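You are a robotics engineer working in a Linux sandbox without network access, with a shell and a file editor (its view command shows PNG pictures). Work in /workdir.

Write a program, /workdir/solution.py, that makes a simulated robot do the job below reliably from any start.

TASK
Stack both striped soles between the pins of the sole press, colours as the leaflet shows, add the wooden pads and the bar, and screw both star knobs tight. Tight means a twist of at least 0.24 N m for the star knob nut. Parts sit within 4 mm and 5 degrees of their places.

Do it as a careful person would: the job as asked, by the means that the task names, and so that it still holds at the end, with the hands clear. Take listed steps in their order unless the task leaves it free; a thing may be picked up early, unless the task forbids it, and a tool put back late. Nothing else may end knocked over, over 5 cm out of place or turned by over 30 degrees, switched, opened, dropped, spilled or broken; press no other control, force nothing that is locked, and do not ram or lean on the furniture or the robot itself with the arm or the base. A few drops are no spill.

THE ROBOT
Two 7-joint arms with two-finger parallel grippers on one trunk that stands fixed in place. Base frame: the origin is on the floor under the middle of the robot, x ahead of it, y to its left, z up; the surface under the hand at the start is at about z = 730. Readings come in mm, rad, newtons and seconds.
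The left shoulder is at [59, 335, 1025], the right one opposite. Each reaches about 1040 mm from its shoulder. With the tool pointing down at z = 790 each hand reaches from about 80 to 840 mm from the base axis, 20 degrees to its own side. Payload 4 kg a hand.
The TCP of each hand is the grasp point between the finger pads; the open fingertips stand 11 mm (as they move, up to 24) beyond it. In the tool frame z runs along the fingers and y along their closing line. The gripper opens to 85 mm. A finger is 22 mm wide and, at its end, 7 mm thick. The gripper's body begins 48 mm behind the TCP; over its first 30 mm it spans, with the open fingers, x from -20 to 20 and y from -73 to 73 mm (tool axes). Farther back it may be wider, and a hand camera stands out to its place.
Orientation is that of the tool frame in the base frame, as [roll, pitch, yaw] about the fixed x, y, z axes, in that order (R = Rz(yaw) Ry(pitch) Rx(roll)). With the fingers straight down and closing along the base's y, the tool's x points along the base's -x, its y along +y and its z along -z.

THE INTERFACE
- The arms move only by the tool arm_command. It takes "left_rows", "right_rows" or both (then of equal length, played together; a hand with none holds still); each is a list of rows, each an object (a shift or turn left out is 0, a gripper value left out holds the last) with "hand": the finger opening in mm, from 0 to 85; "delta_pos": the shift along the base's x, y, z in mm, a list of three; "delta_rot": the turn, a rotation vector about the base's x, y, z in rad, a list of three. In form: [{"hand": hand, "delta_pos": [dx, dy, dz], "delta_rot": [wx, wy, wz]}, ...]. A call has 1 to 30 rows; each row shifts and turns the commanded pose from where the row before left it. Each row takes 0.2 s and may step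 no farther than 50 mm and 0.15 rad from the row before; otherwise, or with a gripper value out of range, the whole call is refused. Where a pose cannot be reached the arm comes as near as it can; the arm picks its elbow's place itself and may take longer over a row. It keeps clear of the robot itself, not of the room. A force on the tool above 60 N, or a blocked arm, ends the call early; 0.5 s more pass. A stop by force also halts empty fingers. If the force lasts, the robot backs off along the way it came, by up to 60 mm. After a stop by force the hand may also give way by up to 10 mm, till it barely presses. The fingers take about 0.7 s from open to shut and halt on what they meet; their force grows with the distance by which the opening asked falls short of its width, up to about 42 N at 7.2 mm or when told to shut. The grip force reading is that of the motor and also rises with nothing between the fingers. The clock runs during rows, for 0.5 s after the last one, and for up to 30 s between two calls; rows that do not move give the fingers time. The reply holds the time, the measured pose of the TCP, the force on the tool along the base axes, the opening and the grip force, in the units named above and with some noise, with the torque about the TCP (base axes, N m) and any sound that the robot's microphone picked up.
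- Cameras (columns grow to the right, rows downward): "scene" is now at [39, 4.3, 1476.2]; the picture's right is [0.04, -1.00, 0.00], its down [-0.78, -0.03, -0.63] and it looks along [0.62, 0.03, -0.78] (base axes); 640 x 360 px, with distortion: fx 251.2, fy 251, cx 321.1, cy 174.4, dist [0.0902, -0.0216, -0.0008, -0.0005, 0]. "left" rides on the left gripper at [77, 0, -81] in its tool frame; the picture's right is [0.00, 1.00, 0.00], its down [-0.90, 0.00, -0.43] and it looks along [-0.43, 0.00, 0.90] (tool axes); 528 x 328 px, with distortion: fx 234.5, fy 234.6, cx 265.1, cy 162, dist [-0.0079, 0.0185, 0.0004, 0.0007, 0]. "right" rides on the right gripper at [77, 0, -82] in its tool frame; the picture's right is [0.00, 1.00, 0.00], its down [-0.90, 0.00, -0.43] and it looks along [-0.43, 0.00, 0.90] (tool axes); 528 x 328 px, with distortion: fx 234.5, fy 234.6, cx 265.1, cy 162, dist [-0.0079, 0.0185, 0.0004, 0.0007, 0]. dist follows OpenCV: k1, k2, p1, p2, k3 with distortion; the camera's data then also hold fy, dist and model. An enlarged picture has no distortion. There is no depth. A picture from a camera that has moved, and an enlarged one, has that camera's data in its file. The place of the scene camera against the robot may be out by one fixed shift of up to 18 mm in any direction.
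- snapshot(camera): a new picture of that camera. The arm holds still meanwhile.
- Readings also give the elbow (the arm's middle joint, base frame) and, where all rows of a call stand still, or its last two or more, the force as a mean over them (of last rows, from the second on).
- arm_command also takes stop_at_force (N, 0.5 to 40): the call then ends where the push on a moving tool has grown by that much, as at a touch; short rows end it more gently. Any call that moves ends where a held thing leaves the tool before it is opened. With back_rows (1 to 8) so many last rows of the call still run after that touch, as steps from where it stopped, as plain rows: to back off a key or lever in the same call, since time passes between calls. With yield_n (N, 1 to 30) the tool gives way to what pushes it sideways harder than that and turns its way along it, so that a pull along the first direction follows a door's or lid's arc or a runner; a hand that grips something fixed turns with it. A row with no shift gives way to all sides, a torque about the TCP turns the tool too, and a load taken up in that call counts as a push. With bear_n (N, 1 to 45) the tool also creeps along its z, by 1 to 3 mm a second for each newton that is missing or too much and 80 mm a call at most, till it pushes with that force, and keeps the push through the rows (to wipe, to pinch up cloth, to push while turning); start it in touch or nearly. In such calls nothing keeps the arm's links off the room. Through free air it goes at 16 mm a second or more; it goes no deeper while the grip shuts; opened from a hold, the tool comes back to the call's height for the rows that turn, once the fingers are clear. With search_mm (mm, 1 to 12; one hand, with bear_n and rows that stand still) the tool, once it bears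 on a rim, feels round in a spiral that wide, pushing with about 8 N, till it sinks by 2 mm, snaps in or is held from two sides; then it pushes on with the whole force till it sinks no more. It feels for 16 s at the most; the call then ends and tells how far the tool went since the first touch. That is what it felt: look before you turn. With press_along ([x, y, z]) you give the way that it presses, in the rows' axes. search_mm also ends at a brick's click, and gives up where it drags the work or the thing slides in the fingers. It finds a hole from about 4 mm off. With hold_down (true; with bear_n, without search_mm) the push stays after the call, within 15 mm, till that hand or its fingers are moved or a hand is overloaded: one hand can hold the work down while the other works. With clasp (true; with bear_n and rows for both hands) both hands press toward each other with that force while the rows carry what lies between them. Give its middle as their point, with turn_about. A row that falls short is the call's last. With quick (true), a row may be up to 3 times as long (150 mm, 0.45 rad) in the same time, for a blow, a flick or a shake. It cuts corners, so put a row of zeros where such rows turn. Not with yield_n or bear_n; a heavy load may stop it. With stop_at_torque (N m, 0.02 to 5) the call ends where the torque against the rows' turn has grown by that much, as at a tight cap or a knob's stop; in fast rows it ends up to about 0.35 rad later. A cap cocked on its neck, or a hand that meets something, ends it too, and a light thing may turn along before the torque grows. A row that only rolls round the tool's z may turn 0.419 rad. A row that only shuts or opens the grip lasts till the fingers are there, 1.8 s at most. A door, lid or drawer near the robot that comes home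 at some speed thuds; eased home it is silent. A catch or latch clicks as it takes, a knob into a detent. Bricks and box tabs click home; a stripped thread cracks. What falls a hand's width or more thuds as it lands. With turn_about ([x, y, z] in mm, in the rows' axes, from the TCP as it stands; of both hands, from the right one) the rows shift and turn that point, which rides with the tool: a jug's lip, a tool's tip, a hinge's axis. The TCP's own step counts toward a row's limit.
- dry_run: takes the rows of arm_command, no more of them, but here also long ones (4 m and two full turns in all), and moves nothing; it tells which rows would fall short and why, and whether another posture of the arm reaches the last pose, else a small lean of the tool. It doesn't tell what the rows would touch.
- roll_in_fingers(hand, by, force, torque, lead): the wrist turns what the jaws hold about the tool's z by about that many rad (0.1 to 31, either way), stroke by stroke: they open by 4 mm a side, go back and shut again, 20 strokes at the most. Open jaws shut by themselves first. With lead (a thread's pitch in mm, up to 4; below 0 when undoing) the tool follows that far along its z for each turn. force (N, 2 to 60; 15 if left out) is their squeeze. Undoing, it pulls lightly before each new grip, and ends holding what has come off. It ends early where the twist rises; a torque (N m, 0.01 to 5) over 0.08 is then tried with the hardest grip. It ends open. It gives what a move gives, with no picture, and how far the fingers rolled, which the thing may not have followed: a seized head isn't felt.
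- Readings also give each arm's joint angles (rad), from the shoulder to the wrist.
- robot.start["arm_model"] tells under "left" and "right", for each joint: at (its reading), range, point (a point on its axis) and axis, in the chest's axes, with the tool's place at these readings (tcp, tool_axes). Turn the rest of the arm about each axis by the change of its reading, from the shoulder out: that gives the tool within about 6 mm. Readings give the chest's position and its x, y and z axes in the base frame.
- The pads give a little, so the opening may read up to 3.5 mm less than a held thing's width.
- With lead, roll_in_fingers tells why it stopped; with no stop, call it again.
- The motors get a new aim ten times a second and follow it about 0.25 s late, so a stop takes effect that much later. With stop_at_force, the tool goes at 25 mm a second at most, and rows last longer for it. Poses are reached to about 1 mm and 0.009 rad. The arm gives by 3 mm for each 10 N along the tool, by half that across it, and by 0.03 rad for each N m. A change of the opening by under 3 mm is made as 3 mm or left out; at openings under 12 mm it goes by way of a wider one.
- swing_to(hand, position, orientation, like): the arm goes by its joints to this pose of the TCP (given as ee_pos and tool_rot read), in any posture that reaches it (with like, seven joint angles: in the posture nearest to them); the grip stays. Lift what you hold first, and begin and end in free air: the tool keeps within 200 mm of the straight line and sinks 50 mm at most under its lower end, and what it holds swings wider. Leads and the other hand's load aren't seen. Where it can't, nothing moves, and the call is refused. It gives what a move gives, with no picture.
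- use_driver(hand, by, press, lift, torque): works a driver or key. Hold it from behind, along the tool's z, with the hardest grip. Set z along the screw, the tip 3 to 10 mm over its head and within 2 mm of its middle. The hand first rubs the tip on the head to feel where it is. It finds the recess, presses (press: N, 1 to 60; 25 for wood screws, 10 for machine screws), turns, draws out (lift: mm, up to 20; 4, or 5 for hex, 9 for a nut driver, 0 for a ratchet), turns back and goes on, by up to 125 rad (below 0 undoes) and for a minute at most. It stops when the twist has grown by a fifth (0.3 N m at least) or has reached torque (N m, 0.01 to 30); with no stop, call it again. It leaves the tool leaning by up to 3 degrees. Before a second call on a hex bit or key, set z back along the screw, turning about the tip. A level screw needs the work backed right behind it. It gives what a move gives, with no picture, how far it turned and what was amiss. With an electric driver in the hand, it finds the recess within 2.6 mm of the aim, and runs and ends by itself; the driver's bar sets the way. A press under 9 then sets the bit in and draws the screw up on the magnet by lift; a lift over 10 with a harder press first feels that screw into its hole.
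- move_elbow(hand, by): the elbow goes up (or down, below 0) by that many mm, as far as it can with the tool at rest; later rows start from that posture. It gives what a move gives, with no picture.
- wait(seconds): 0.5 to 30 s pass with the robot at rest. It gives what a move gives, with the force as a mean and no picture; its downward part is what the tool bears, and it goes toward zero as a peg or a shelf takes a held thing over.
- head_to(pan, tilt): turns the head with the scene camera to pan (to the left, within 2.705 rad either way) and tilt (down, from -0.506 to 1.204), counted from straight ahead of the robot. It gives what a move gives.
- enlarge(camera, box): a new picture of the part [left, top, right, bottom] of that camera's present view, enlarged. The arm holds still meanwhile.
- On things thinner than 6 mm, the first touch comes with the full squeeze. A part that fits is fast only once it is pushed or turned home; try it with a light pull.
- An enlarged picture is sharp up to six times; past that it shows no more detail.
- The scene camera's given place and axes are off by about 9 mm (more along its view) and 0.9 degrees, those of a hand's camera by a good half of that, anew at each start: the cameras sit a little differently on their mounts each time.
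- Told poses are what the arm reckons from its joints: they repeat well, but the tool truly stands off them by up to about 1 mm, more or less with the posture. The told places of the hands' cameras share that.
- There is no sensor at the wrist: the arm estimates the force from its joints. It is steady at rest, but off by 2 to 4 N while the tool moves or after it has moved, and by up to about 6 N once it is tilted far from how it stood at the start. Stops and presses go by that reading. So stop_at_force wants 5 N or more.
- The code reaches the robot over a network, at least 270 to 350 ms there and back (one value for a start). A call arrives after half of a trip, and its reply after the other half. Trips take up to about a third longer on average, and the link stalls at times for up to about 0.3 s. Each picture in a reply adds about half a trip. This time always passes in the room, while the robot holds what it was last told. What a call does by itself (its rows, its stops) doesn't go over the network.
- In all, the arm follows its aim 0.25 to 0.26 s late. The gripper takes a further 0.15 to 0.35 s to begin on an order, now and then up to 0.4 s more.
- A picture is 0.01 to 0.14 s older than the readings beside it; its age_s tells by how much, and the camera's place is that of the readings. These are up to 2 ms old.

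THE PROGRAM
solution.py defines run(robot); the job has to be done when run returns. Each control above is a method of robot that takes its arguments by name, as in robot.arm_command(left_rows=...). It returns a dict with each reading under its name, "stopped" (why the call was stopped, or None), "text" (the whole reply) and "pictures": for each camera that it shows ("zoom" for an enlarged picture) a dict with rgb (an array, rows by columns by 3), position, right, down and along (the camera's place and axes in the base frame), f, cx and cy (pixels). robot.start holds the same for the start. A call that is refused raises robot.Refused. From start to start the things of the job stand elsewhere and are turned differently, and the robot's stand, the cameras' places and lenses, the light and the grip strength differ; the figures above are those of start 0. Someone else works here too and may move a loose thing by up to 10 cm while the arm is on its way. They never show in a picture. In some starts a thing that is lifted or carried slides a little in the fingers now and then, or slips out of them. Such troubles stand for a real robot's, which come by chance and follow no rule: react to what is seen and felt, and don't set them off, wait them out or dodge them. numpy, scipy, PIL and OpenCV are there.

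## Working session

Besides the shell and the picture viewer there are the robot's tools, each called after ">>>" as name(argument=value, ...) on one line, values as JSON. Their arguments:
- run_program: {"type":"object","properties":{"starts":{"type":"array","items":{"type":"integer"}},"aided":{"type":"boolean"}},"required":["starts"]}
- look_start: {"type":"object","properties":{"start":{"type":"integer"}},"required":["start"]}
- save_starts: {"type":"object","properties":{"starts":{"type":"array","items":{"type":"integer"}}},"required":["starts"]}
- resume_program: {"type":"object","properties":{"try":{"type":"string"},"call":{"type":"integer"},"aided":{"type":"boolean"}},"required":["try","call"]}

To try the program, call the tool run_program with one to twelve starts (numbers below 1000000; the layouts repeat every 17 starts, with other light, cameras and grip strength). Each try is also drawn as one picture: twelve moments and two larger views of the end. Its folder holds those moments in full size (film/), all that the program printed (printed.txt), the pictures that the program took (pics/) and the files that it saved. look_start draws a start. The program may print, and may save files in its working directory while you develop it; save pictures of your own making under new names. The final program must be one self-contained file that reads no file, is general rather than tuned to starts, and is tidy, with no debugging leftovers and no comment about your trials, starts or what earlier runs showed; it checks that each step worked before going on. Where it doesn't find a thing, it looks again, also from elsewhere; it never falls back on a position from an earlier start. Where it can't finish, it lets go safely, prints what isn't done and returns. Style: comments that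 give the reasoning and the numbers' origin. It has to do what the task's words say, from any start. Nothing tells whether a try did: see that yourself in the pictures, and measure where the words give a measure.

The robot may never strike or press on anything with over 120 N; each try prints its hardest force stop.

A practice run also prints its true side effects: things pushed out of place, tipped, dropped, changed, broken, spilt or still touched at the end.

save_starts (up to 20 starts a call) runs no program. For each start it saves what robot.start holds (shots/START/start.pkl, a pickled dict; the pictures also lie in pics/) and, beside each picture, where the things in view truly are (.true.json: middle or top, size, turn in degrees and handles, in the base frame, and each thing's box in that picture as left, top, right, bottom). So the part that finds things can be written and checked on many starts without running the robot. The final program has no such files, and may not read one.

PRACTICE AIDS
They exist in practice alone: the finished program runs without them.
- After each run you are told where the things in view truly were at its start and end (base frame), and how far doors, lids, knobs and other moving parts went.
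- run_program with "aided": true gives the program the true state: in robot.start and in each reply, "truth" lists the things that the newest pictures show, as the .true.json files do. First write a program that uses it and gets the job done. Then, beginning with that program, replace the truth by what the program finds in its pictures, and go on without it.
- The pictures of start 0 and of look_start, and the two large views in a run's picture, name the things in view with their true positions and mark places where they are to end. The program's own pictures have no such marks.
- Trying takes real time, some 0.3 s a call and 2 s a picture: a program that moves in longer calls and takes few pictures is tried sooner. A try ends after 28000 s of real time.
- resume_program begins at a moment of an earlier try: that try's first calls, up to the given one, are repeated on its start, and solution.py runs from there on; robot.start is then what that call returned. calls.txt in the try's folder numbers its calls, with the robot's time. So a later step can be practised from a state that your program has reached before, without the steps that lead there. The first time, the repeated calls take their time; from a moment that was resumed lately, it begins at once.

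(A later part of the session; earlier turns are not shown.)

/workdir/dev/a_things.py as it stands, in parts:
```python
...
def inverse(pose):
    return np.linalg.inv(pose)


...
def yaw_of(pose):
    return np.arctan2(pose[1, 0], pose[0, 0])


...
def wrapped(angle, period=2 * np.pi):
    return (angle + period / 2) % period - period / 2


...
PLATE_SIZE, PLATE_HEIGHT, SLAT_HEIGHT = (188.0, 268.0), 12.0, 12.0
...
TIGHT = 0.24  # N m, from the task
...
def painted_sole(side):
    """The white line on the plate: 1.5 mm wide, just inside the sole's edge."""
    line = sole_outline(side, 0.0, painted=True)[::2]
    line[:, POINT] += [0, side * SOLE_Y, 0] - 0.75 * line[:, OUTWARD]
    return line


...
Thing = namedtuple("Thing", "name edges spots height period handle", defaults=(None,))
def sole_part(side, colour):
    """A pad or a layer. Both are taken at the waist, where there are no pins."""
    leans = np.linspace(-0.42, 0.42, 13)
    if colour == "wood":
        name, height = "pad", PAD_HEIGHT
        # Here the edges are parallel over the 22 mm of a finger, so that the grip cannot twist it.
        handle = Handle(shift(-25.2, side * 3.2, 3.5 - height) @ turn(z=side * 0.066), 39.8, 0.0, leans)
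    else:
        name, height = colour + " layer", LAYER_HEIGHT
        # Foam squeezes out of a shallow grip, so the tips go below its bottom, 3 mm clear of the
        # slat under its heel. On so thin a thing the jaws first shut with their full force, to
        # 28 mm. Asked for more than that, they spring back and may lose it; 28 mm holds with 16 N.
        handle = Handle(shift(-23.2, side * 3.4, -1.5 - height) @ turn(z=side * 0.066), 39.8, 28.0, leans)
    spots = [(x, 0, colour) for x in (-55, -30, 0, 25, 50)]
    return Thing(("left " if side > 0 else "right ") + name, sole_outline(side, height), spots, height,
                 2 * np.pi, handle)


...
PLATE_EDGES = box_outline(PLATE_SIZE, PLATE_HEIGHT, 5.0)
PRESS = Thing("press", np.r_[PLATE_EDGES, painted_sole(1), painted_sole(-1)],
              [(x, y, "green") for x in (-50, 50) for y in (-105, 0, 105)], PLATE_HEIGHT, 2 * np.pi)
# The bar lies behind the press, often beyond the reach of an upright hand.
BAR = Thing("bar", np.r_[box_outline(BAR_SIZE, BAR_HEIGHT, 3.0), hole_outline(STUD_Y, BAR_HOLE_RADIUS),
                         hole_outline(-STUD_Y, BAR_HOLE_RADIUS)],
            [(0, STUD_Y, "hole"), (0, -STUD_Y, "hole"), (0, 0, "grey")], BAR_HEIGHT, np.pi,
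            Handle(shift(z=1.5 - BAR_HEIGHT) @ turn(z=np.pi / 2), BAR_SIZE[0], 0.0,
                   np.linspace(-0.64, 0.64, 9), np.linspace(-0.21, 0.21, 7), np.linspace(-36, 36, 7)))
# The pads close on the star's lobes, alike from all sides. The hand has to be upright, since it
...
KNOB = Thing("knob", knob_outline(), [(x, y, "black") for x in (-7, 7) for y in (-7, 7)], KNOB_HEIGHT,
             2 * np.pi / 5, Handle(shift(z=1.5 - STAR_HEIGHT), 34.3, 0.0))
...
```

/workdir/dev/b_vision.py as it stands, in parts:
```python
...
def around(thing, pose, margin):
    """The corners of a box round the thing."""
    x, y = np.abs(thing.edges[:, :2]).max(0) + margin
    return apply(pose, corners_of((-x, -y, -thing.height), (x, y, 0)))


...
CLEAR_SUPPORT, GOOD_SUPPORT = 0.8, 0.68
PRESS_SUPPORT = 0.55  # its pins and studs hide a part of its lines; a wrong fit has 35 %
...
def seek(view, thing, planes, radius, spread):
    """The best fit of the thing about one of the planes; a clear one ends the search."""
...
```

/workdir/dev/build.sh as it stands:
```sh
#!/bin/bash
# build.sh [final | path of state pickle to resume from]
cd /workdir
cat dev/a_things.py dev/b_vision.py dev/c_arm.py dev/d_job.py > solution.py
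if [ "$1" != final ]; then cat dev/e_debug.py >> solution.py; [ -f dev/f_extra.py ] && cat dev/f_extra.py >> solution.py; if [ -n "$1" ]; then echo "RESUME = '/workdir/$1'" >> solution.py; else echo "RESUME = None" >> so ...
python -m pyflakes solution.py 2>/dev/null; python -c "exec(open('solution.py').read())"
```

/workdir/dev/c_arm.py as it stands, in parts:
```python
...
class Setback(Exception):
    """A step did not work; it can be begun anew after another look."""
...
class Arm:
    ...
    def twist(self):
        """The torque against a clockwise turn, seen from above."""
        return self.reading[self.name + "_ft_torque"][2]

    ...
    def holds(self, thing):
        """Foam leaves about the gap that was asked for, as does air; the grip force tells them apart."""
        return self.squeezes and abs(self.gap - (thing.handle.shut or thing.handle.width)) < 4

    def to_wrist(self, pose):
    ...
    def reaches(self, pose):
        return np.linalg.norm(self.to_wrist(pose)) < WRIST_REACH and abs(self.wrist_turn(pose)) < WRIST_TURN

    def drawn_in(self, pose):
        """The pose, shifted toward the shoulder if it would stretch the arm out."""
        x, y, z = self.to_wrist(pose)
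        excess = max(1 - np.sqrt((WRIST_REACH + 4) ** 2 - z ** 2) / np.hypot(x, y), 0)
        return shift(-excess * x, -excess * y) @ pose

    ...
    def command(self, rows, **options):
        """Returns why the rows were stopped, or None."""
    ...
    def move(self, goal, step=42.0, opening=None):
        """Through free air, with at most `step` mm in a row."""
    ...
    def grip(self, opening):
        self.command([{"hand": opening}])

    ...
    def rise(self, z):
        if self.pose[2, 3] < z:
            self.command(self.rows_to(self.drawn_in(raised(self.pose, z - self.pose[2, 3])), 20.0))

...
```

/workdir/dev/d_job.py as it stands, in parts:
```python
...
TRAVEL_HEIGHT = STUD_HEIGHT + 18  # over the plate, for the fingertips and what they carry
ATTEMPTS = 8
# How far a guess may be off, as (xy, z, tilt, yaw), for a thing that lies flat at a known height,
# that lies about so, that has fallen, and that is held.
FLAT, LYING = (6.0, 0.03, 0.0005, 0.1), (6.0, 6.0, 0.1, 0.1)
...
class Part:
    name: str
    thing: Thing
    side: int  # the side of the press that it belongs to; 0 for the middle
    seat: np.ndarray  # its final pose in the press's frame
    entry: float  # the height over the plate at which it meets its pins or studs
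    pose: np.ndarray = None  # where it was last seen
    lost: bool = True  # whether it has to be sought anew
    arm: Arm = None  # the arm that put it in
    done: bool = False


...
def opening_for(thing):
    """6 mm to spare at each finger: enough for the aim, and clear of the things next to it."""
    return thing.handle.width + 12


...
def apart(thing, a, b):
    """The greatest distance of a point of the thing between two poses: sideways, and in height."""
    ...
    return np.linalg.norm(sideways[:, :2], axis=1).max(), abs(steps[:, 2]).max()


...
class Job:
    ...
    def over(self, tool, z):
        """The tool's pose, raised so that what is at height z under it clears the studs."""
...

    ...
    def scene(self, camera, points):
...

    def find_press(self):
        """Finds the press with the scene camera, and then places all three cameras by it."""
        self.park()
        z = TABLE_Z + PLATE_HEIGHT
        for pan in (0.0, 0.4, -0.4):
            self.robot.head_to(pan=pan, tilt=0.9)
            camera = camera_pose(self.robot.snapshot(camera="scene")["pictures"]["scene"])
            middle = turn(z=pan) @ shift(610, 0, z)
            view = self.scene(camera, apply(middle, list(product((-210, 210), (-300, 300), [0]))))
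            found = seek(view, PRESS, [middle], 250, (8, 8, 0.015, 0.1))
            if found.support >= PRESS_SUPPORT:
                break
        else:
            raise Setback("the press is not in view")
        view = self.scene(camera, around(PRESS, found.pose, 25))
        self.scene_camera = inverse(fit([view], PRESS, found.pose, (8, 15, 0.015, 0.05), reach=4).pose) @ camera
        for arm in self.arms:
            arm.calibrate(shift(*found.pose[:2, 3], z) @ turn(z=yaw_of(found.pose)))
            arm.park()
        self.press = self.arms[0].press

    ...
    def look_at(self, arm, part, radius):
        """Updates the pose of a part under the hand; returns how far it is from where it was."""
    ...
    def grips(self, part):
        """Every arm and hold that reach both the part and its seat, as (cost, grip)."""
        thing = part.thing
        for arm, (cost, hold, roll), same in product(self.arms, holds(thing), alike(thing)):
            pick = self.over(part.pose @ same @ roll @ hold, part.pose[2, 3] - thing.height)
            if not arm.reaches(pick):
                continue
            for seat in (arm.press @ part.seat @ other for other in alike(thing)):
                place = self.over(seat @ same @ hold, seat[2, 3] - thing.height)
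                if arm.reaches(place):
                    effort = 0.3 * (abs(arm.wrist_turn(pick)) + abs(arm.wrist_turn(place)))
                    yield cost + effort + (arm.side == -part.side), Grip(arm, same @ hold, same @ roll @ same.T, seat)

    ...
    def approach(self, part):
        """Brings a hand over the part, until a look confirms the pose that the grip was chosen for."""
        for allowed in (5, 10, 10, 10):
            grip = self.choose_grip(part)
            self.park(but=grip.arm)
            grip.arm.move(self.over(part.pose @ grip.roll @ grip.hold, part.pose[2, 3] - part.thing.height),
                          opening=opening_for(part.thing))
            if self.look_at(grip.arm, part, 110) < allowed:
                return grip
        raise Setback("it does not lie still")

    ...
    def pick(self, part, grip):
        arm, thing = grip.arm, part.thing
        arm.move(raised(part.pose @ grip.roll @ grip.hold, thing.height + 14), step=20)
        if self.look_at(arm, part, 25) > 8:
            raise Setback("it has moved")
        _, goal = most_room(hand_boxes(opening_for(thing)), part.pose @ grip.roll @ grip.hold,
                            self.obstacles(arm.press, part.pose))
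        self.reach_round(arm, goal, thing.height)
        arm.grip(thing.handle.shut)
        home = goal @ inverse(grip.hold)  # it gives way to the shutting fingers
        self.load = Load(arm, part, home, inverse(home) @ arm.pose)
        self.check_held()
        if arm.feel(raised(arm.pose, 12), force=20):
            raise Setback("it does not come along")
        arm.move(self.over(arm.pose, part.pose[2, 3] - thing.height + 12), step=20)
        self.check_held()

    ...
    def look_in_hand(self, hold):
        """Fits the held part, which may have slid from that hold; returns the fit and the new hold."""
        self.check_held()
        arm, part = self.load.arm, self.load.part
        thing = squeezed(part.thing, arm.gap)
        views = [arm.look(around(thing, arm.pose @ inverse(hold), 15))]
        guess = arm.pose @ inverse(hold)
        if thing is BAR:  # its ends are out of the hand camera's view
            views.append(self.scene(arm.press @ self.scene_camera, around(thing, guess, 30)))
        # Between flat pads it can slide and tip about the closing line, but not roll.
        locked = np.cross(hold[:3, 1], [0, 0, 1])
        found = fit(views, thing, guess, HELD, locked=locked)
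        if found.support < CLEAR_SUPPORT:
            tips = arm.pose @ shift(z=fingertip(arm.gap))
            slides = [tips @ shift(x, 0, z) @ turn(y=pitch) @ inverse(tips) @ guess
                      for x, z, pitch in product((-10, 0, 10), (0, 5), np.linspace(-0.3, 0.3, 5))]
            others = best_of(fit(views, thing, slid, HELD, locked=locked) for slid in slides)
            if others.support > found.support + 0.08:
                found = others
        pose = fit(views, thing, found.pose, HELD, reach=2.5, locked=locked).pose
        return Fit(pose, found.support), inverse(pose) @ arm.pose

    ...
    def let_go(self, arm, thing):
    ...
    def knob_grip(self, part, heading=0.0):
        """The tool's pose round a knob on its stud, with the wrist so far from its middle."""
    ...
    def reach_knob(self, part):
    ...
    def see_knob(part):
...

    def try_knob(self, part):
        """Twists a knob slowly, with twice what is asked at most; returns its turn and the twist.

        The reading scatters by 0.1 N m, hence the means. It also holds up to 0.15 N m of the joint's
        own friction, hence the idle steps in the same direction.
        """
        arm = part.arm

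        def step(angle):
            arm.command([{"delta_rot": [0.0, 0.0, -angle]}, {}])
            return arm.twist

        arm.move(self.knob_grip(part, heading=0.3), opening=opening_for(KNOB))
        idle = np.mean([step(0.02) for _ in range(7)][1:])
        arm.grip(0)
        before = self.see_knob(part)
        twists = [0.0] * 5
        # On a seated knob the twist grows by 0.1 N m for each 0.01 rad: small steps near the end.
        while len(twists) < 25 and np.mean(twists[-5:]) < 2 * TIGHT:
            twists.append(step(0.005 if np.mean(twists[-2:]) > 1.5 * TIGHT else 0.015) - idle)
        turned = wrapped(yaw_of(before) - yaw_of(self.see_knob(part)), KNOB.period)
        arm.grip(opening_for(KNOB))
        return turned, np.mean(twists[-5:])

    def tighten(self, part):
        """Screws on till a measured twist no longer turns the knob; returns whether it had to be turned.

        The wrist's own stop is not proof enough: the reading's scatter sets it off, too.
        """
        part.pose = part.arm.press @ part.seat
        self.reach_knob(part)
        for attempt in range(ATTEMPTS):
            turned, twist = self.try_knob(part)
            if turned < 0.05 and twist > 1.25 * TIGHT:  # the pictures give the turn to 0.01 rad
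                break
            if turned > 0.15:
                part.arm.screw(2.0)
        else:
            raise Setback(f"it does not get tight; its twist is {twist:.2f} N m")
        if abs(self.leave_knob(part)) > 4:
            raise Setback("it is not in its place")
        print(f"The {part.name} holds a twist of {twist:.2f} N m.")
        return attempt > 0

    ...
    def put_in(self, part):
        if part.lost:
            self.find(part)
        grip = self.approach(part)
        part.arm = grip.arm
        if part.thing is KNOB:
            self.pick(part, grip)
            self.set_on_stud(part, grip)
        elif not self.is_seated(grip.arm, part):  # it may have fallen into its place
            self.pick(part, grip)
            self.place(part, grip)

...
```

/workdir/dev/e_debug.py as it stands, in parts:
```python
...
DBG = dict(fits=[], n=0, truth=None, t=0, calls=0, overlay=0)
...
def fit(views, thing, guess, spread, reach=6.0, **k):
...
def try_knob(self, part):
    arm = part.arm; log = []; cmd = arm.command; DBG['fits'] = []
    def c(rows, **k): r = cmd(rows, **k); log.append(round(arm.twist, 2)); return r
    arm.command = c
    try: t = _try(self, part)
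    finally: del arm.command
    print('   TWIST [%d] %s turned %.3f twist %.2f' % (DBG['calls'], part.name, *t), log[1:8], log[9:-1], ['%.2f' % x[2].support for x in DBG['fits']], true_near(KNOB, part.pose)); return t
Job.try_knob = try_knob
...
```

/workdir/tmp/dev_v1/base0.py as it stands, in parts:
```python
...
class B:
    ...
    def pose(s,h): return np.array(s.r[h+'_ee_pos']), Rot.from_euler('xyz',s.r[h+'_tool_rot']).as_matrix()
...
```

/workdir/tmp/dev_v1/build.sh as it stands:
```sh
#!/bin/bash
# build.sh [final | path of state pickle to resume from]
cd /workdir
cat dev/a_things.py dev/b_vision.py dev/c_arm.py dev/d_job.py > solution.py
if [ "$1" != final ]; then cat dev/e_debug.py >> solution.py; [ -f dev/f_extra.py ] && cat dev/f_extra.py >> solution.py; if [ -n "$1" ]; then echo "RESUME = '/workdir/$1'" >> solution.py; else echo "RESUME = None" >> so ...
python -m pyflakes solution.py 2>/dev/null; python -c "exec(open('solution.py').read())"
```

```bash
cd /workdir
python - <<'EOF'
import re
def sub(f,a,b):
    s=open(f).read(); assert s.count(a)==1,(f,a,s.count(a)); open(f,'w').write(s.replace(a,b))
A,B,C,D=('dev/'+x for x in('a_things.py','b_vision.py','c_arm.py','d_job.py'))
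sub(A,'''PRESS = Thing("press", np.r_[PLATE_EDGES, painted_sole(1), painted_sole(-1)],
              [(x, y, "green") for x in (-50, 50) for y in (-105, 0, 105)], PLATE_HEIGHT, 2 * np.pi)
''','''PRESS_LINES = Thing("press", np.r_[painted_sole(1), painted_sole(-1)],
                    [(x, y, "green") for x in (-50, 50) for y in (-105, 0, 105)], PLATE_HEIGHT, 2 * np.pi)
PRESS = PRESS_LINES._replace(edges=np.r_[PLATE_EDGES, PRESS_LINES.edges])
''')
sub(A,"np.linspace(-0.21, 0.21, 7)","np.linspace(-0.21, 0.21, 13)")
sub(A,"28 mm holds with 16 N.","28 mm gives 12 to 16 N.")
sub(C,'''        """Foam leaves about the gap that was asked for, as does air; the grip force tells them apart."""
        return self.squeezes and abs(self.gap - (thing.handle.shut or thing.handle.width)) < 4
''','''        """Foam may leave the gap that was asked for, as does air; the grip force tells them apart."""
        handle = thing.handle
        return self.squeezes and (handle.shut or handle.width) - 4 < self.gap < handle.width + 4
''')
sub(D,'''            found = seek(view, PRESS, [middle], 250, (8, 8, 0.015, 0.1))
            if found.support >= PRESS_SUPPORT:
                break
        else:
            raise Setback("the press is not in view")
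        view = self.scene(camera, around(PRESS, found.pose, 25))
        self.scene_camera = inverse(fit([view], PRESS, found.pose, (8, 15, 0.015, 0.05), reach=4).pose) @ camera
''','''            found = seek(view, PRESS, [middle], 250, (8, 8, 0.015, 0.1))
            if found.support:  # seen so obliquely, the plate's front edge misleads; its white lines do not
                view = self.scene(camera, around(PRESS, found.pose, 25))
                found = fit([view], PRESS_LINES, found.pose, (8, 15, 0.015, 0.05))
            if found.support >= GOOD_SUPPORT:
                break
        else:
            raise Setback("the press is not in view")
        self.scene_camera = inverse(found.pose) @ camera
''')
sub(D,'''        # Between flat pads it can slide and tip about the closing line, but not roll.
        locked = np.cross(hold[:3, 1], [0, 0, 1])
''','''        # Between flat pads a thing can slide and tip about the closing line, but not roll. Only the
        # bar may stay askew there, when a rolled hand has taken it.
        locked = np.cross(hold[:3, 1], [0, 0, 1]) * (thing is not BAR)
''')
sub(D,'''    arm: Arm = None  # the arm that put it in
''','''    arm: Arm = None  # the arm that put it in
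    tried: tuple = ()  # the holds that it has been taken with
''')
sub(D,'''            pick = self.over(part.pose @ same @ roll @ hold, part.pose[2, 3] - thing.height)
            if not arm.reaches(pick):
                continue
''','''            pick = part.pose @ same @ roll @ hold
            if not arm.reaches(pick):
                continue
            cost += sum(np.allclose(same @ hold, earlier) for earlier in part.tried)
''')
sub(D,'''            grip.arm.move(self.over(part.pose @ grip.roll @ grip.hold, part.pose[2, 3] - part.thing.height),
                          opening=opening_for(part.thing))
            if self.look_at(grip.arm, part, 110) < allowed:
                return grip
''','''            above = self.over(part.pose @ grip.roll @ grip.hold, part.pose[2, 3] - part.thing.height)
            grip.arm.move(grip.arm.drawn_in(above), opening=opening_for(part.thing))
            if self.look_at(grip.arm, part, 110) < allowed and grip.arm.reaches(part.pose @ grip.roll @ grip.hold):
                return grip
''')
sub(D,'''        arm.move(self.over(arm.pose, part.pose[2, 3] - thing.height + 12), step=20)
''','''        arm.move(arm.drawn_in(self.over(arm.pose, part.pose[2, 3] - thing.height + 12)), step=20)
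''')
sub(D,'''        part.arm = grip.arm
''','''        part.arm, part.tried = grip.arm, part.tried + (grip.hold,)
''')
s=open(D).read()
a=s.index('    def try_knob'); b=s.index('    def tighten')
s=s[:a]+'''    def try_knob(self, part):
        """Twists a knob slowly with the hardest grip; returns how far it turned and the twist.

        The reading holds up to 0.15 N m of the joint's own friction, hence the idle steps in the
        same direction. From 0.5 to 0.8 N m on the jaws slip and chatter, so the twist that counts
        is the highest that was read twice.
        """
        arm = part.arm

        def step(angle):
            arm.command([{"delta_rot": [0.0, 0.0, -angle]}, {}])
            return arm.twist

        arm.move(self.knob_grip(part, heading=0.3), opening=opening_for(KNOB))
        idle = np.mean([step(0.02) for _ in range(4)][1:])
        arm.grip(0)
        before = self.see_knob(part)
        twists = [0.0, 0.0]
        # The arm gives by 0.03 rad for each N m: against a stop, a step adds 0.4 N m at the most.
        while len(twists) < 16 and sorted(twists)[-2] < AMPLE_TWIST:
            twists.append(step(0.012 if twists[-1] < AMPLE_TWIST else 0.0) - idle)
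        turned = wrapped(yaw_of(before) - yaw_of(self.see_knob(part)), KNOB.period)
        arm.grip(opening_for(KNOB))
        return turned, sorted(twists)[-2]

'''+s[b:]
open(D,'w').write(s)
sub(D,"            if turned > 0.15:\n","            if turned > 0.1:\n")
sub(D,"ATTEMPTS = 8\n","ATTEMPTS = 8\nAMPLE_TWIST = TIGHT + 0.35  # the rest is for the knob's rubbing on the bar, as read at the wrist\n")
sub('dev/e_debug.py',"log[1:8], log[9:-1]","log[1:5], log[6:-1]")
EOF
grep -n "cost += sum" -B6 -A8 dev/d_job.py; python dev/t_grip.py | awk '{print}' | cut -c1-150
```

```text
203-        """Every arm and hold that reach both the part and its seat, as (cost, grip)."""
204-        thing = part.thing
205-        for arm, (cost, hold, roll), same in product(self.arms, holds(thing), alike(thing)):
206-            pick = part.pose @ same @ roll @ hold
207-            if not arm.reaches(pick):
208-                continue
209:            cost += sum(np.allclose(same @ hold, earlier) for earlier in part.tried)
210-            for seat in (arm.press @ part.seat @ other for other in alike(thing)):
211-                place = self.over(seat @ same @ hold, seat[2, 3] - thing.height)
212-                if arm.reaches(place):
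213-                    effort = 0.3 * (abs(arm.wrist_turn(pick)) + abs(arm.wrist_turn(place)))
214-                    yield cost + effort + (arm.side == -part.side), Grip(arm, same @ hold, same @ roll @ same.T, seat)
215-
216-    def obstacles(self, press, near):
217-        """Points on the press and on the parts, as far as they are within a hand's reach of `near`."""
0 left [ 0.   3.9 16.5] [-7.2, -7.2, -89.79] roll [ -0.   -10.03   0.  ] room 4.9 aside 0.0 seat room [10.87] cpu 0.2
1 right [ -0.  -11.2  14. ] [21.56, -21.56, 88.11] roll [-0. -0.  0.] room 6.0 aside 0.0 seat room [9.5] cpu 0.2
2 right [-0.  -7.6 13.9] [14.39, -14.39, 89.16] roll [-0. -0.  0.] room 5.3 aside -0.0 seat room [9.32] cpu 0.4
3 right [-0.   0.  11.7] [-0.0, -0.0, 90.0] roll [-0. -0.  0.] room 6.0 aside -0.0 seat room [9.28] cpu 0.6
4 left [ -0.  -24.8  14. ] [-21.56, -21.56, -88.11] roll [0. 0. 0.] room 3.4 aside 0.0 seat room [4.19] cpu 1.1
5 left [ 0.  14.4 13.5] [-28.71, -28.71, -86.64] roll [0. 0. 0.] room 4.5 aside -1.0 seat room [9.65] cpu 0.2
6 left [ 0.   7.6 13.9] [-14.39, -14.39, -89.16] roll [0. 0. 0.] room 6.0 aside 0.0 seat room [9.32] cpu 0.3
7 right [-0.  -3.9 13.1] [7.2, -7.2, 89.79] roll [-0. -0.  0.] room 6.0 aside -0.0 seat room [9.25] cpu 0.8
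8 right [-0.  -7.6 13.9] [14.39, -14.39, 89.16] roll [-0. -0.  0.] room 5.4 aside 0.0 seat room [9.32] cpu 1.0
9 left [ 0.  47.2 14. ] [-21.56, -21.56, -88.11] roll [0. 0. 0.] room 2.8 aside -3.0 seat room [8.36] cpu 8.1
10 right [ -0.  -11.2  15.6] [21.56, -21.56, 88.11] roll [-0.   -6.02  0.  ] room 4.1 aside 1.5 seat room [10.35] cpu 0.2
11 right [-0.   0.  11.7] [-0.0, -0.0, 90.0] roll [-0. -0.  0.] room 4.3 aside 0.5 seat room [9.28] cpu 0.6
12 right [ -0.  -12.   11.7] [-0.0, -0.0, 90.0] roll [-0. -0.  0.] room 1.3 aside 4.5 seat room [2.69] cpu 6.1
13 right [-0.   0.  11.7] [-0.0, -0.0, 90.0] roll [-0. -0.  0.] room 6.0 aside 0.0 seat room [9.28] cpu 0.6
14 left [ 0.   3.9 13.1] [-7.2, -7.2, -89.79] roll [0. 0. 0.] room 6.0 aside 0.0 seat room [9.25] cpu 0.5
15 left [ 0.  -0.  11.7] [-0.0, 0.0, -90.0] roll [0. 0. 0.] room 6.0 aside 0.0 seat room [9.28] cpu 0.7
16 right [ -0.  -23.2  16.5] [21.56, -21.56, 88.11] roll [-0.   -8.02  0.  ] room 5.4 aside 0.0 seat room [5.07] cpu 0.1
```

```bash
cd /workdir && cat > dev/f_extra.py <<'EOF'

_do = Job.do
def do(self):
    _do(self)
    print('EXTRA job done at call', DBG['calls'], 't', DBG['t'])
    for part in self.parts[-2:][::-1]:
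        arm = part.arm
        self.reach_knob(part)
        def step(angle):
            arm.command([{"delta_rot": [0.0, 0.0, angle]}, {}]); return round(arm.twist, 2)
        idle = [step(0.02) for _ in range(4)]
        arm.grip(0); log = [round(arm.twist, 2)]; y0 = yaw_of(self.see_knob(part))
        for k in range(3):
            log += [step(0.004 * (k + 1) ** 2) for _ in range(8)]
            log.append('turn %.3f' % wrapped(yaw_of(self.see_knob(part)) - y0, KNOB.period))
        print('EXTRA undo', part.name, idle, log)
        arm.command([{"delta_rot": [0.0, 0.0, 0.14]}] * 12)
        self.let_go(arm, KNOB); arm.rise(arm.pose[2, 3] + 40)
Job.do = do
EOF
dev/build.sh
```

```text
(no output)
```

>>> run_program(starts=[4,9,16,0], aided=true)

```text
start 4: the program ran to its end; ended at 3330 s after 1828 calls; force stops 0; side effects: none; picture: runs/024_start4/film.png
truly, at the start (base frame, mm): black sole layer middle [726.0, 336.0, 745.0], turned 84.0 degrees; orange sole layer middle [557.0, 443.0, 745.0], turned 84.0 degrees; white sole layer middle [716.0, 248.0, 745.0], turned 84.0 degrees; blue sole layer middle [537.0, 269.0, 745.0], turned 84.0 degrees; yellow sole layer middle [736.0, 423.0, 745.0], turned 84.0 degrees; pressure pad middle [547.0, 356.0, 749.0], turned 84.0 degrees; black sole layer middle [543.0, -303.0, 745.0], turned -82.0 degrees; orange sole layer middle [734.0, -364.0, 745.0], turned -82.0 degrees; white sole layer middle [531.0, -216.0, 745.0], turned -82.0 degrees; blue sole layer middle [722.0, -277.0, 745.0], turned -82.0 degrees; yellow sole layer middle [556.0, -390.0, 745.0], turned -82.0 degrees; pressure pad middle [709.0, -190.0, 749.0], turned -82.0 degrees; press bar middle [775.0, 51.0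, 737.0], turned -83.0 degrees; star knob nut middle [500.0, 37.0, 740.0], turned 106.0 degrees; star knob nut middle [478.0, -25.0, 740.0], turned 39.0 degrees; slatted rest middle [637.0, 346.0, 736.0], turned -96.0 degrees
truly, at the end (base frame, mm): black sole layer middle [648.0, 78.0, 745.0], turned 91.0 degrees; orange sole layer middle [650.0, 78.0, 751.0], turned 89.0 degrees; white sole layer middle [650.0, 78.0, 757.0], turned 90.0 degrees; blue sole layer middle [650.0, 78.0, 763.0], turned 90.0 degrees; yellow sole layer middle [650.0, 78.0, 769.0], turned 90.0 degrees; pressure pad middle [650.0, 78.0, 779.0], turned 90.0 degrees; black sole layer middle [649.0, -17.0, 745.0], turned -90.0 degrees; orange sole layer middle [650.0, -17.0, 751.0], turned -90.0 degrees; white sole layer middle [649.0, -17.0, 757.0], turned -90.0 degrees; blue sole layer middle [650.0, -17.0, 763.0], turned -90.0 degrees; pressure pad middle [651.0, -17.0, 778.0], turned -91.0 degrees; press bar middle [649.0, 29.0, 792.0], turned -90.0 degrees; star knob nut middle [650.0, 146.0, 811.0], turned -37.0 degrees; star knob nut middle [650.0, -86.0, 809.0], turned 112.0 degrees; header card middle [645.0, -558.0, 805.0], turned 0.0 degrees; one-slot divider middle [645.0, -593.0, 755.0], turned 0.0 degrees
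k', [648.0, 78.0, 745.0], 91.0, 180), ('orange', [650.0, 78.0, 751.0], 89.0, 180), ('white', [650.0, 78.0, 757.0], 90.0, 180), ('blue', [650.0, 78.0, 763.0], 90.0, 180), ('yellow', [650.0, 78.0, 769.0], 90.0, 180), ('pressure', [650.0, 78.0, 779.0], 90.0, 180), ('black', [649.0, -17.0, 745.0], -90.0, 0), ('orange', [650.0, -17.0, 751.0], -90.0, 0), ('white', [649.0, -17.0, 757.0], -90.0, 0), ('blue', [650.0, -17.0, 763.0], -90.0, 0), ('yellow', [650.0, -17.0, 768.0], -90.0, 0), ('pressure', [651.0, -17.0, 778.0], -91.0, 0), ('press', [649.0, 29.0, 792.0], -90.0, 1), ('star', [650.0, 146.0, 811.0], -37.0, 0), ('star', [650.0, -86.0, 809.0], 112.0, 0)]
                                                                                                                                                                                                       
                                                                                                                                                                                                       
                                                                                                                                                                                                       
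                                                                                                                                                                                                       
                                                                                                                                                                                                       
                                                                                                                                                                                                       
                                                                                                                                                                                                       
                                                                                                                                                                                                       
                                                                                                                                                                                                       
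END calls 1828 t 3329.6 cpu 47.847153585

start 9: the program ran to its end; ended at 1255 s after 502 calls; force stops 0; side effects: none; picture: runs/024_start9/film.png
truly, at the start (base frame, mm): black sole layer middle [696.0, 195.0, 745.0], turned 85.0 degrees; orange sole layer middle [525.0, 299.0, 745.0], turned 85.0 degrees; white sole layer middle [688.0, 107.0, 745.0], turned 85.0 degrees; blue sole layer middle [509.0, 124.0, 745.0], turned 85.0 degrees; yellow sole layer middle [704.0, 282.0, 745.0], turned 85.0 degrees; pressure pad middle [517.0, 211.0, 749.0], turned 85.0 degrees; black sole layer middle [519.0, -439.0, 745.0], turned -79.0 degrees; orange sole layer middle [712.0, -492.0, 745.0], turned -79.0 degrees; white sole layer middle [502.0, -352.0, 745.0], turned -79.0 degrees; blue sole layer middle [695.0, -405.0, 745.0], turned -79.0 degrees; yellow sole layer middle [535.0, -525.0, 745.0], turned -79.0 degrees; pressure pad middle [679.0, -319.0, 749.0], turned -79.0 degrees; press bar middle [718.0, -98.0, 737.0], turned -94.0 degrees; star knob nut middle [470.0, -152.0, 740.0], turned 98.0 degrees; star knob nut middle [455.0, -39.0, 740.0], turned 55.0 degrees; slatted rest middle [607.0, 203.0, 736.0], turned -95.0 degrees
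truly, at the end (base frame, mm): black sole layer middle [600.0, -72.0, 745.0], turned 90.0 degrees; orange sole layer middle [601.0, -73.0, 751.0], turned 90.0 degrees; white sole layer middle [600.0, -72.0, 757.0], turned 90.0 degrees; blue sole layer middle [599.0, -72.0, 763.0], turned 91.0 degrees; yellow sole layer middle [599.0, -72.0, 769.0], turned 91.0 degrees; pressure pad middle [600.0, -72.0, 779.0], turned 90.0 degrees; black sole layer middle [600.0, -167.0, 745.0], turned -91.0 degrees; orange sole layer middle [600.0, -167.0, 751.0], turned -91.0 degrees; white sole layer middle [600.0, -168.0, 757.0], turned -91.0 degrees; blue sole layer middle [601.0, -167.0, 763.0], turned -91.0 degrees; pressure pad middle [600.0, -168.0, 779.0], turned -90.0 degrees; press bar middle [599.0, -120.0, 793.0], turned -90.0 degrees; star knob nut middle [600.0, -4.0, 811.0], turned -93.0 degrees; star knob nut middle [600.0, -236.0, 810.0], turned 22.0 degrees; slatted rest middle [607.0, -422.0, 736.0], turned -79.0 degrees; header card middle [595.0, -708.0, 805.0], turned 0.0 degrees
-72.0, 745.0], 90.0, 180), ('orange', [601.0, -73.0, 751.0], 90.0, 180), ('white', [600.0, -72.0, 757.0], 90.0, 180), ('blue', [599.0, -72.0, 763.0], 91.0, 180), ('yellow', [599.0, -72.0, 769.0], 91.0, 180), ('pressure', [600.0, -72.0, 779.0], 90.0, 180), ('black', [600.0, -167.0, 745.0], -91.0, 0), ('orange', [600.0, -167.0, 751.0], -91.0, 0), ('white', [600.0, -168.0, 757.0], -91.0, 0), ('blue', [601.0, -167.0, 763.0], -91.0, 0), ('yellow', [600.0, -168.0, 769.0], -91.0, 0), ('pressure', [600.0, -168.0, 779.0], -90.0, 0), ('press', [599.0, -120.0, 793.0], -90.0, 0), ('star', [600.0, -4.0, 811.0], -93.0, 0), ('star', [600.0, -236.0, 810.0], 22.0, 0)]
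                                                                                                                                                                                                       
                                                                                                                                                                                                       
                                                                                                                                                                                                       
                                                                                                                                                                                                       
                                                                                                                                                                                                       
                                                                                                                                                                                                       
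                                                                                                                                                                                                       
                                                                                                                                                                                                       
                                                                                                                                                                                                       
END calls 502 t 1254.3 cpu 34.467860425

start 16: the program ran to its end; ended at 2317 s after 1240 calls; force stops 0; side effects: none; picture: runs/024_start16/film.png
truly, at the start (base frame, mm): black sole layer middle [720.0, 269.0, 745.0], turned 88.0 degrees; orange sole layer middle [543.0, 364.0, 745.0], turned 88.0 degrees; white sole layer middle [716.0, 181.0, 745.0], turned 88.0 degrees; blue sole layer middle [537.0, 188.0, 745.0], turned 88.0 degrees; yellow sole layer middle [723.0, 357.0, 745.0], turned 88.0 degrees; pressure pad middle [540.0, 276.0, 749.0], turned 88.0 degrees; black sole layer middle [559.0, -366.0, 745.0], turned -79.0 degrees; orange sole layer middle [752.0, -418.0, 745.0], turned -79.0 degrees; white sole layer middle [542.0, -280.0, 745.0], turned -79.0 degrees; blue sole layer middle [735.0, -332.0, 745.0], turned -79.0 degrees; yellow sole layer middle [575.0, -453.0, 745.0], turned -79.0 degrees; pressure pad middle [718.0, -246.0, 749.0], turned -79.0 degrees; press bar middle [825.0, -29.0, 737.0], turned -96.0 degrees; star knob nut middle [491.0, -98.0, 740.0], turned -129.0 degrees; star knob nut middle [523.0,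 38.0, 740.0], turned -9.0 degrees; slatted rest middle [630.0, 273.0, 736.0], turned -92.0 degrees
truly, at the end (base frame, mm): black sole layer middle [650.0, 28.0, 745.0], turned 91.0 degrees; orange sole layer middle [650.0, 28.0, 751.0], turned 91.0 degrees; white sole layer middle [650.0, 28.0, 757.0], turned 90.0 degrees; blue sole layer middle [650.0, 28.0, 763.0], turned 90.0 degrees; yellow sole layer middle [650.0, 28.0, 769.0], turned 91.0 degrees; pressure pad middle [650.0, 28.0, 779.0], turned 90.0 degrees; black sole layer middle [649.0, -67.0, 745.0], turned -90.0 degrees; orange sole layer middle [650.0, -67.0, 751.0], turned -91.0 degrees; white sole layer middle [650.0, -67.0, 757.0], turned -91.0 degrees; blue sole layer middle [650.0, -66.0, 763.0], turned -90.0 degrees; yellow sole layer middle [650.0, -66.0, 768.0], turned -90.0 degrees; pressure pad middle [650.0, -67.0, 778.0], turned -90.0 degrees; press bar middle [650.0, -21.0, 793.0], turned -90.0 degrees; star knob nut middle [650.0, 96.0, 811.0], turned 137.0 degrees; star knob nut middle [650.0, -136.0, 809.0], turned -173.0 degrees; header card middle [645.0, -608.0, 805.0], turned 0.0 degrees
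, [650.0, 28.0, 745.0], 91.0, 180), ('orange', [650.0, 28.0, 751.0], 91.0, 180), ('white', [650.0, 28.0, 757.0], 90.0, 180), ('blue', [650.0, 28.0, 763.0], 90.0, 180), ('yellow', [650.0, 28.0, 769.0], 91.0, 180), ('pressure', [650.0, 28.0, 779.0], 90.0, 180), ('black', [649.0, -67.0, 745.0], -90.0, 0), ('orange', [650.0, -67.0, 751.0], -91.0, 0), ('white', [650.0, -67.0, 757.0], -91.0, 0), ('blue', [650.0, -66.0, 763.0], -90.0, 0), ('yellow', [650.0, -66.0, 768.0], -90.0, 0), ('pressure', [650.0, -67.0, 778.0], -90.0, 0), ('press', [650.0, -21.0, 793.0], -90.0, 1), ('star', [650.0, 96.0, 811.0], 137.0, 0), ('star', [650.0, -136.0, 809.0], -173.0, 0)]
                                                                                                                                                                                                       
                                                                                                                                                                                                       
                                                                                                                                                                                                       
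                                                                                                                                                                                                       
                                                                                                                                                                                                       
                                                                                                                                                                                                       
                                                                                                                                                                                                       
                                                                                                                                                                                                       
                                                                                                                                                                                                       
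END calls 1240 t 2316.8 cpu 37.878356398

start 0: the program ran to its end; ended at 1673 s after 809 calls; force stops 0; side effects: none; picture: runs/024_start0/film.png
truly, at the start (base frame, mm): black sole layer middle [723.0, 334.0, 745.0], turned 84.0 degrees; orange sole layer middle [553.0, 440.0, 745.0], turned 84.0 degrees; white sole layer middle [714.0, 246.0, 745.0], turned 84.0 degrees; blue sole layer middle [535.0, 265.0, 745.0], turned 84.0 degrees; yellow sole layer middle [732.0, 422.0, 745.0], turned 84.0 degrees; pressure pad middle [544.0, 353.0, 749.0], turned 84.0 degrees; black sole layer middle [533.0, -267.0, 745.0], turned -87.0 degrees; orange sole layer middle [717.0, -344.0, 745.0], turned -87.0 degrees; white sole layer middle [527.0, -180.0, 745.0], turned -87.0 degrees; blue sole layer middle [712.0, -257.0, 745.0], turned -87.0 degrees; yellow sole layer middle [538.0, -355.0, 745.0], turned -87.0 degrees; pressure pad middle [707.0, -169.0, 749.0], turned -87.0 degrees; press bar middle [789.0, 20.0, 737.0], turned -90.0 degrees; star knob nut middle [532.0, 108.0, 740.0], turned 135.0 degrees; star knob nut middle [492.0, -22.0, 740.0], turned 129.0 degrees; slatted rest middle [623.0, -262.0, 736.0], turned -87.0 degrees
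truly, at the end (base frame, mm): black sole layer middle [650.0, 78.0, 745.0], turned 90.0 degrees; orange sole layer middle [650.0, 77.0, 751.0], turned 91.0 degrees; white sole layer middle [650.0, 78.0, 757.0], turned 90.0 degrees; blue sole layer middle [649.0, 78.0, 763.0], turned 91.0 degrees; yellow sole layer middle [649.0, 78.0, 769.0], turned 91.0 degrees; pressure pad middle [650.0, 78.0, 779.0], turned 90.0 degrees; black sole layer middle [650.0, -18.0, 745.0], turned -91.0 degrees; orange sole layer middle [650.0, -17.0, 751.0], turned -90.0 degrees; white sole layer middle [650.0, -17.0, 757.0], turned -91.0 degrees; blue sole layer middle [649.0, -18.0, 763.0], turned -91.0 degrees; yellow sole layer middle [650.0, -18.0, 769.0], turned -91.0 degrees; pressure pad middle [650.0, -17.0, 779.0], turned -90.0 degrees; press bar middle [650.0, 29.0, 793.0], turned -90.0 degrees; star knob nut middle [650.0, -86.0, 810.0], turned 164.0 degrees; star knob nut middle [650.0, 146.0, 811.0], turned 179.0 degrees; header card middle [645.0, -558.0, 805.0], turned 0.0 degrees
ck', [650.0, 78.0, 745.0], 90.0, 180), ('orange', [650.0, 77.0, 751.0], 91.0, 180), ('white', [650.0, 78.0, 757.0], 90.0, 180), ('blue', [649.0, 78.0, 763.0], 91.0, 180), ('yellow', [649.0, 78.0, 769.0], 91.0, 180), ('pressure', [650.0, 78.0, 779.0], 90.0, 180), ('black', [650.0, -18.0, 745.0], -91.0, 0), ('orange', [650.0, -17.0, 751.0], -90.0, 0), ('white', [650.0, -17.0, 757.0], -91.0, 0), ('blue', [649.0, -18.0, 763.0], -91.0, 0), ('yellow', [650.0, -18.0, 769.0], -91.0, 0), ('pressure', [650.0, -17.0, 779.0], -90.0, 0), ('press', [650.0, 29.0, 793.0], -90.0, 0), ('star', [650.0, -86.0, 810.0], 164.0, 0), ('star', [650.0, 146.0, 811.0], 179.0, 0)]
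                                                                                                                                                                                                       
                                                                                                                                                                                                       
                                                                                                                                                                                                       
                                                                                                                                                                                                       
                                                                                                                                                                                                       
                                                                                                                                                                                                       
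                                                                                                                                                                                                       
                                                                                                                                                                                                       
                                                                                                                                                                                                       
END calls 809 t 1672.0 cpu 32.523873897
```

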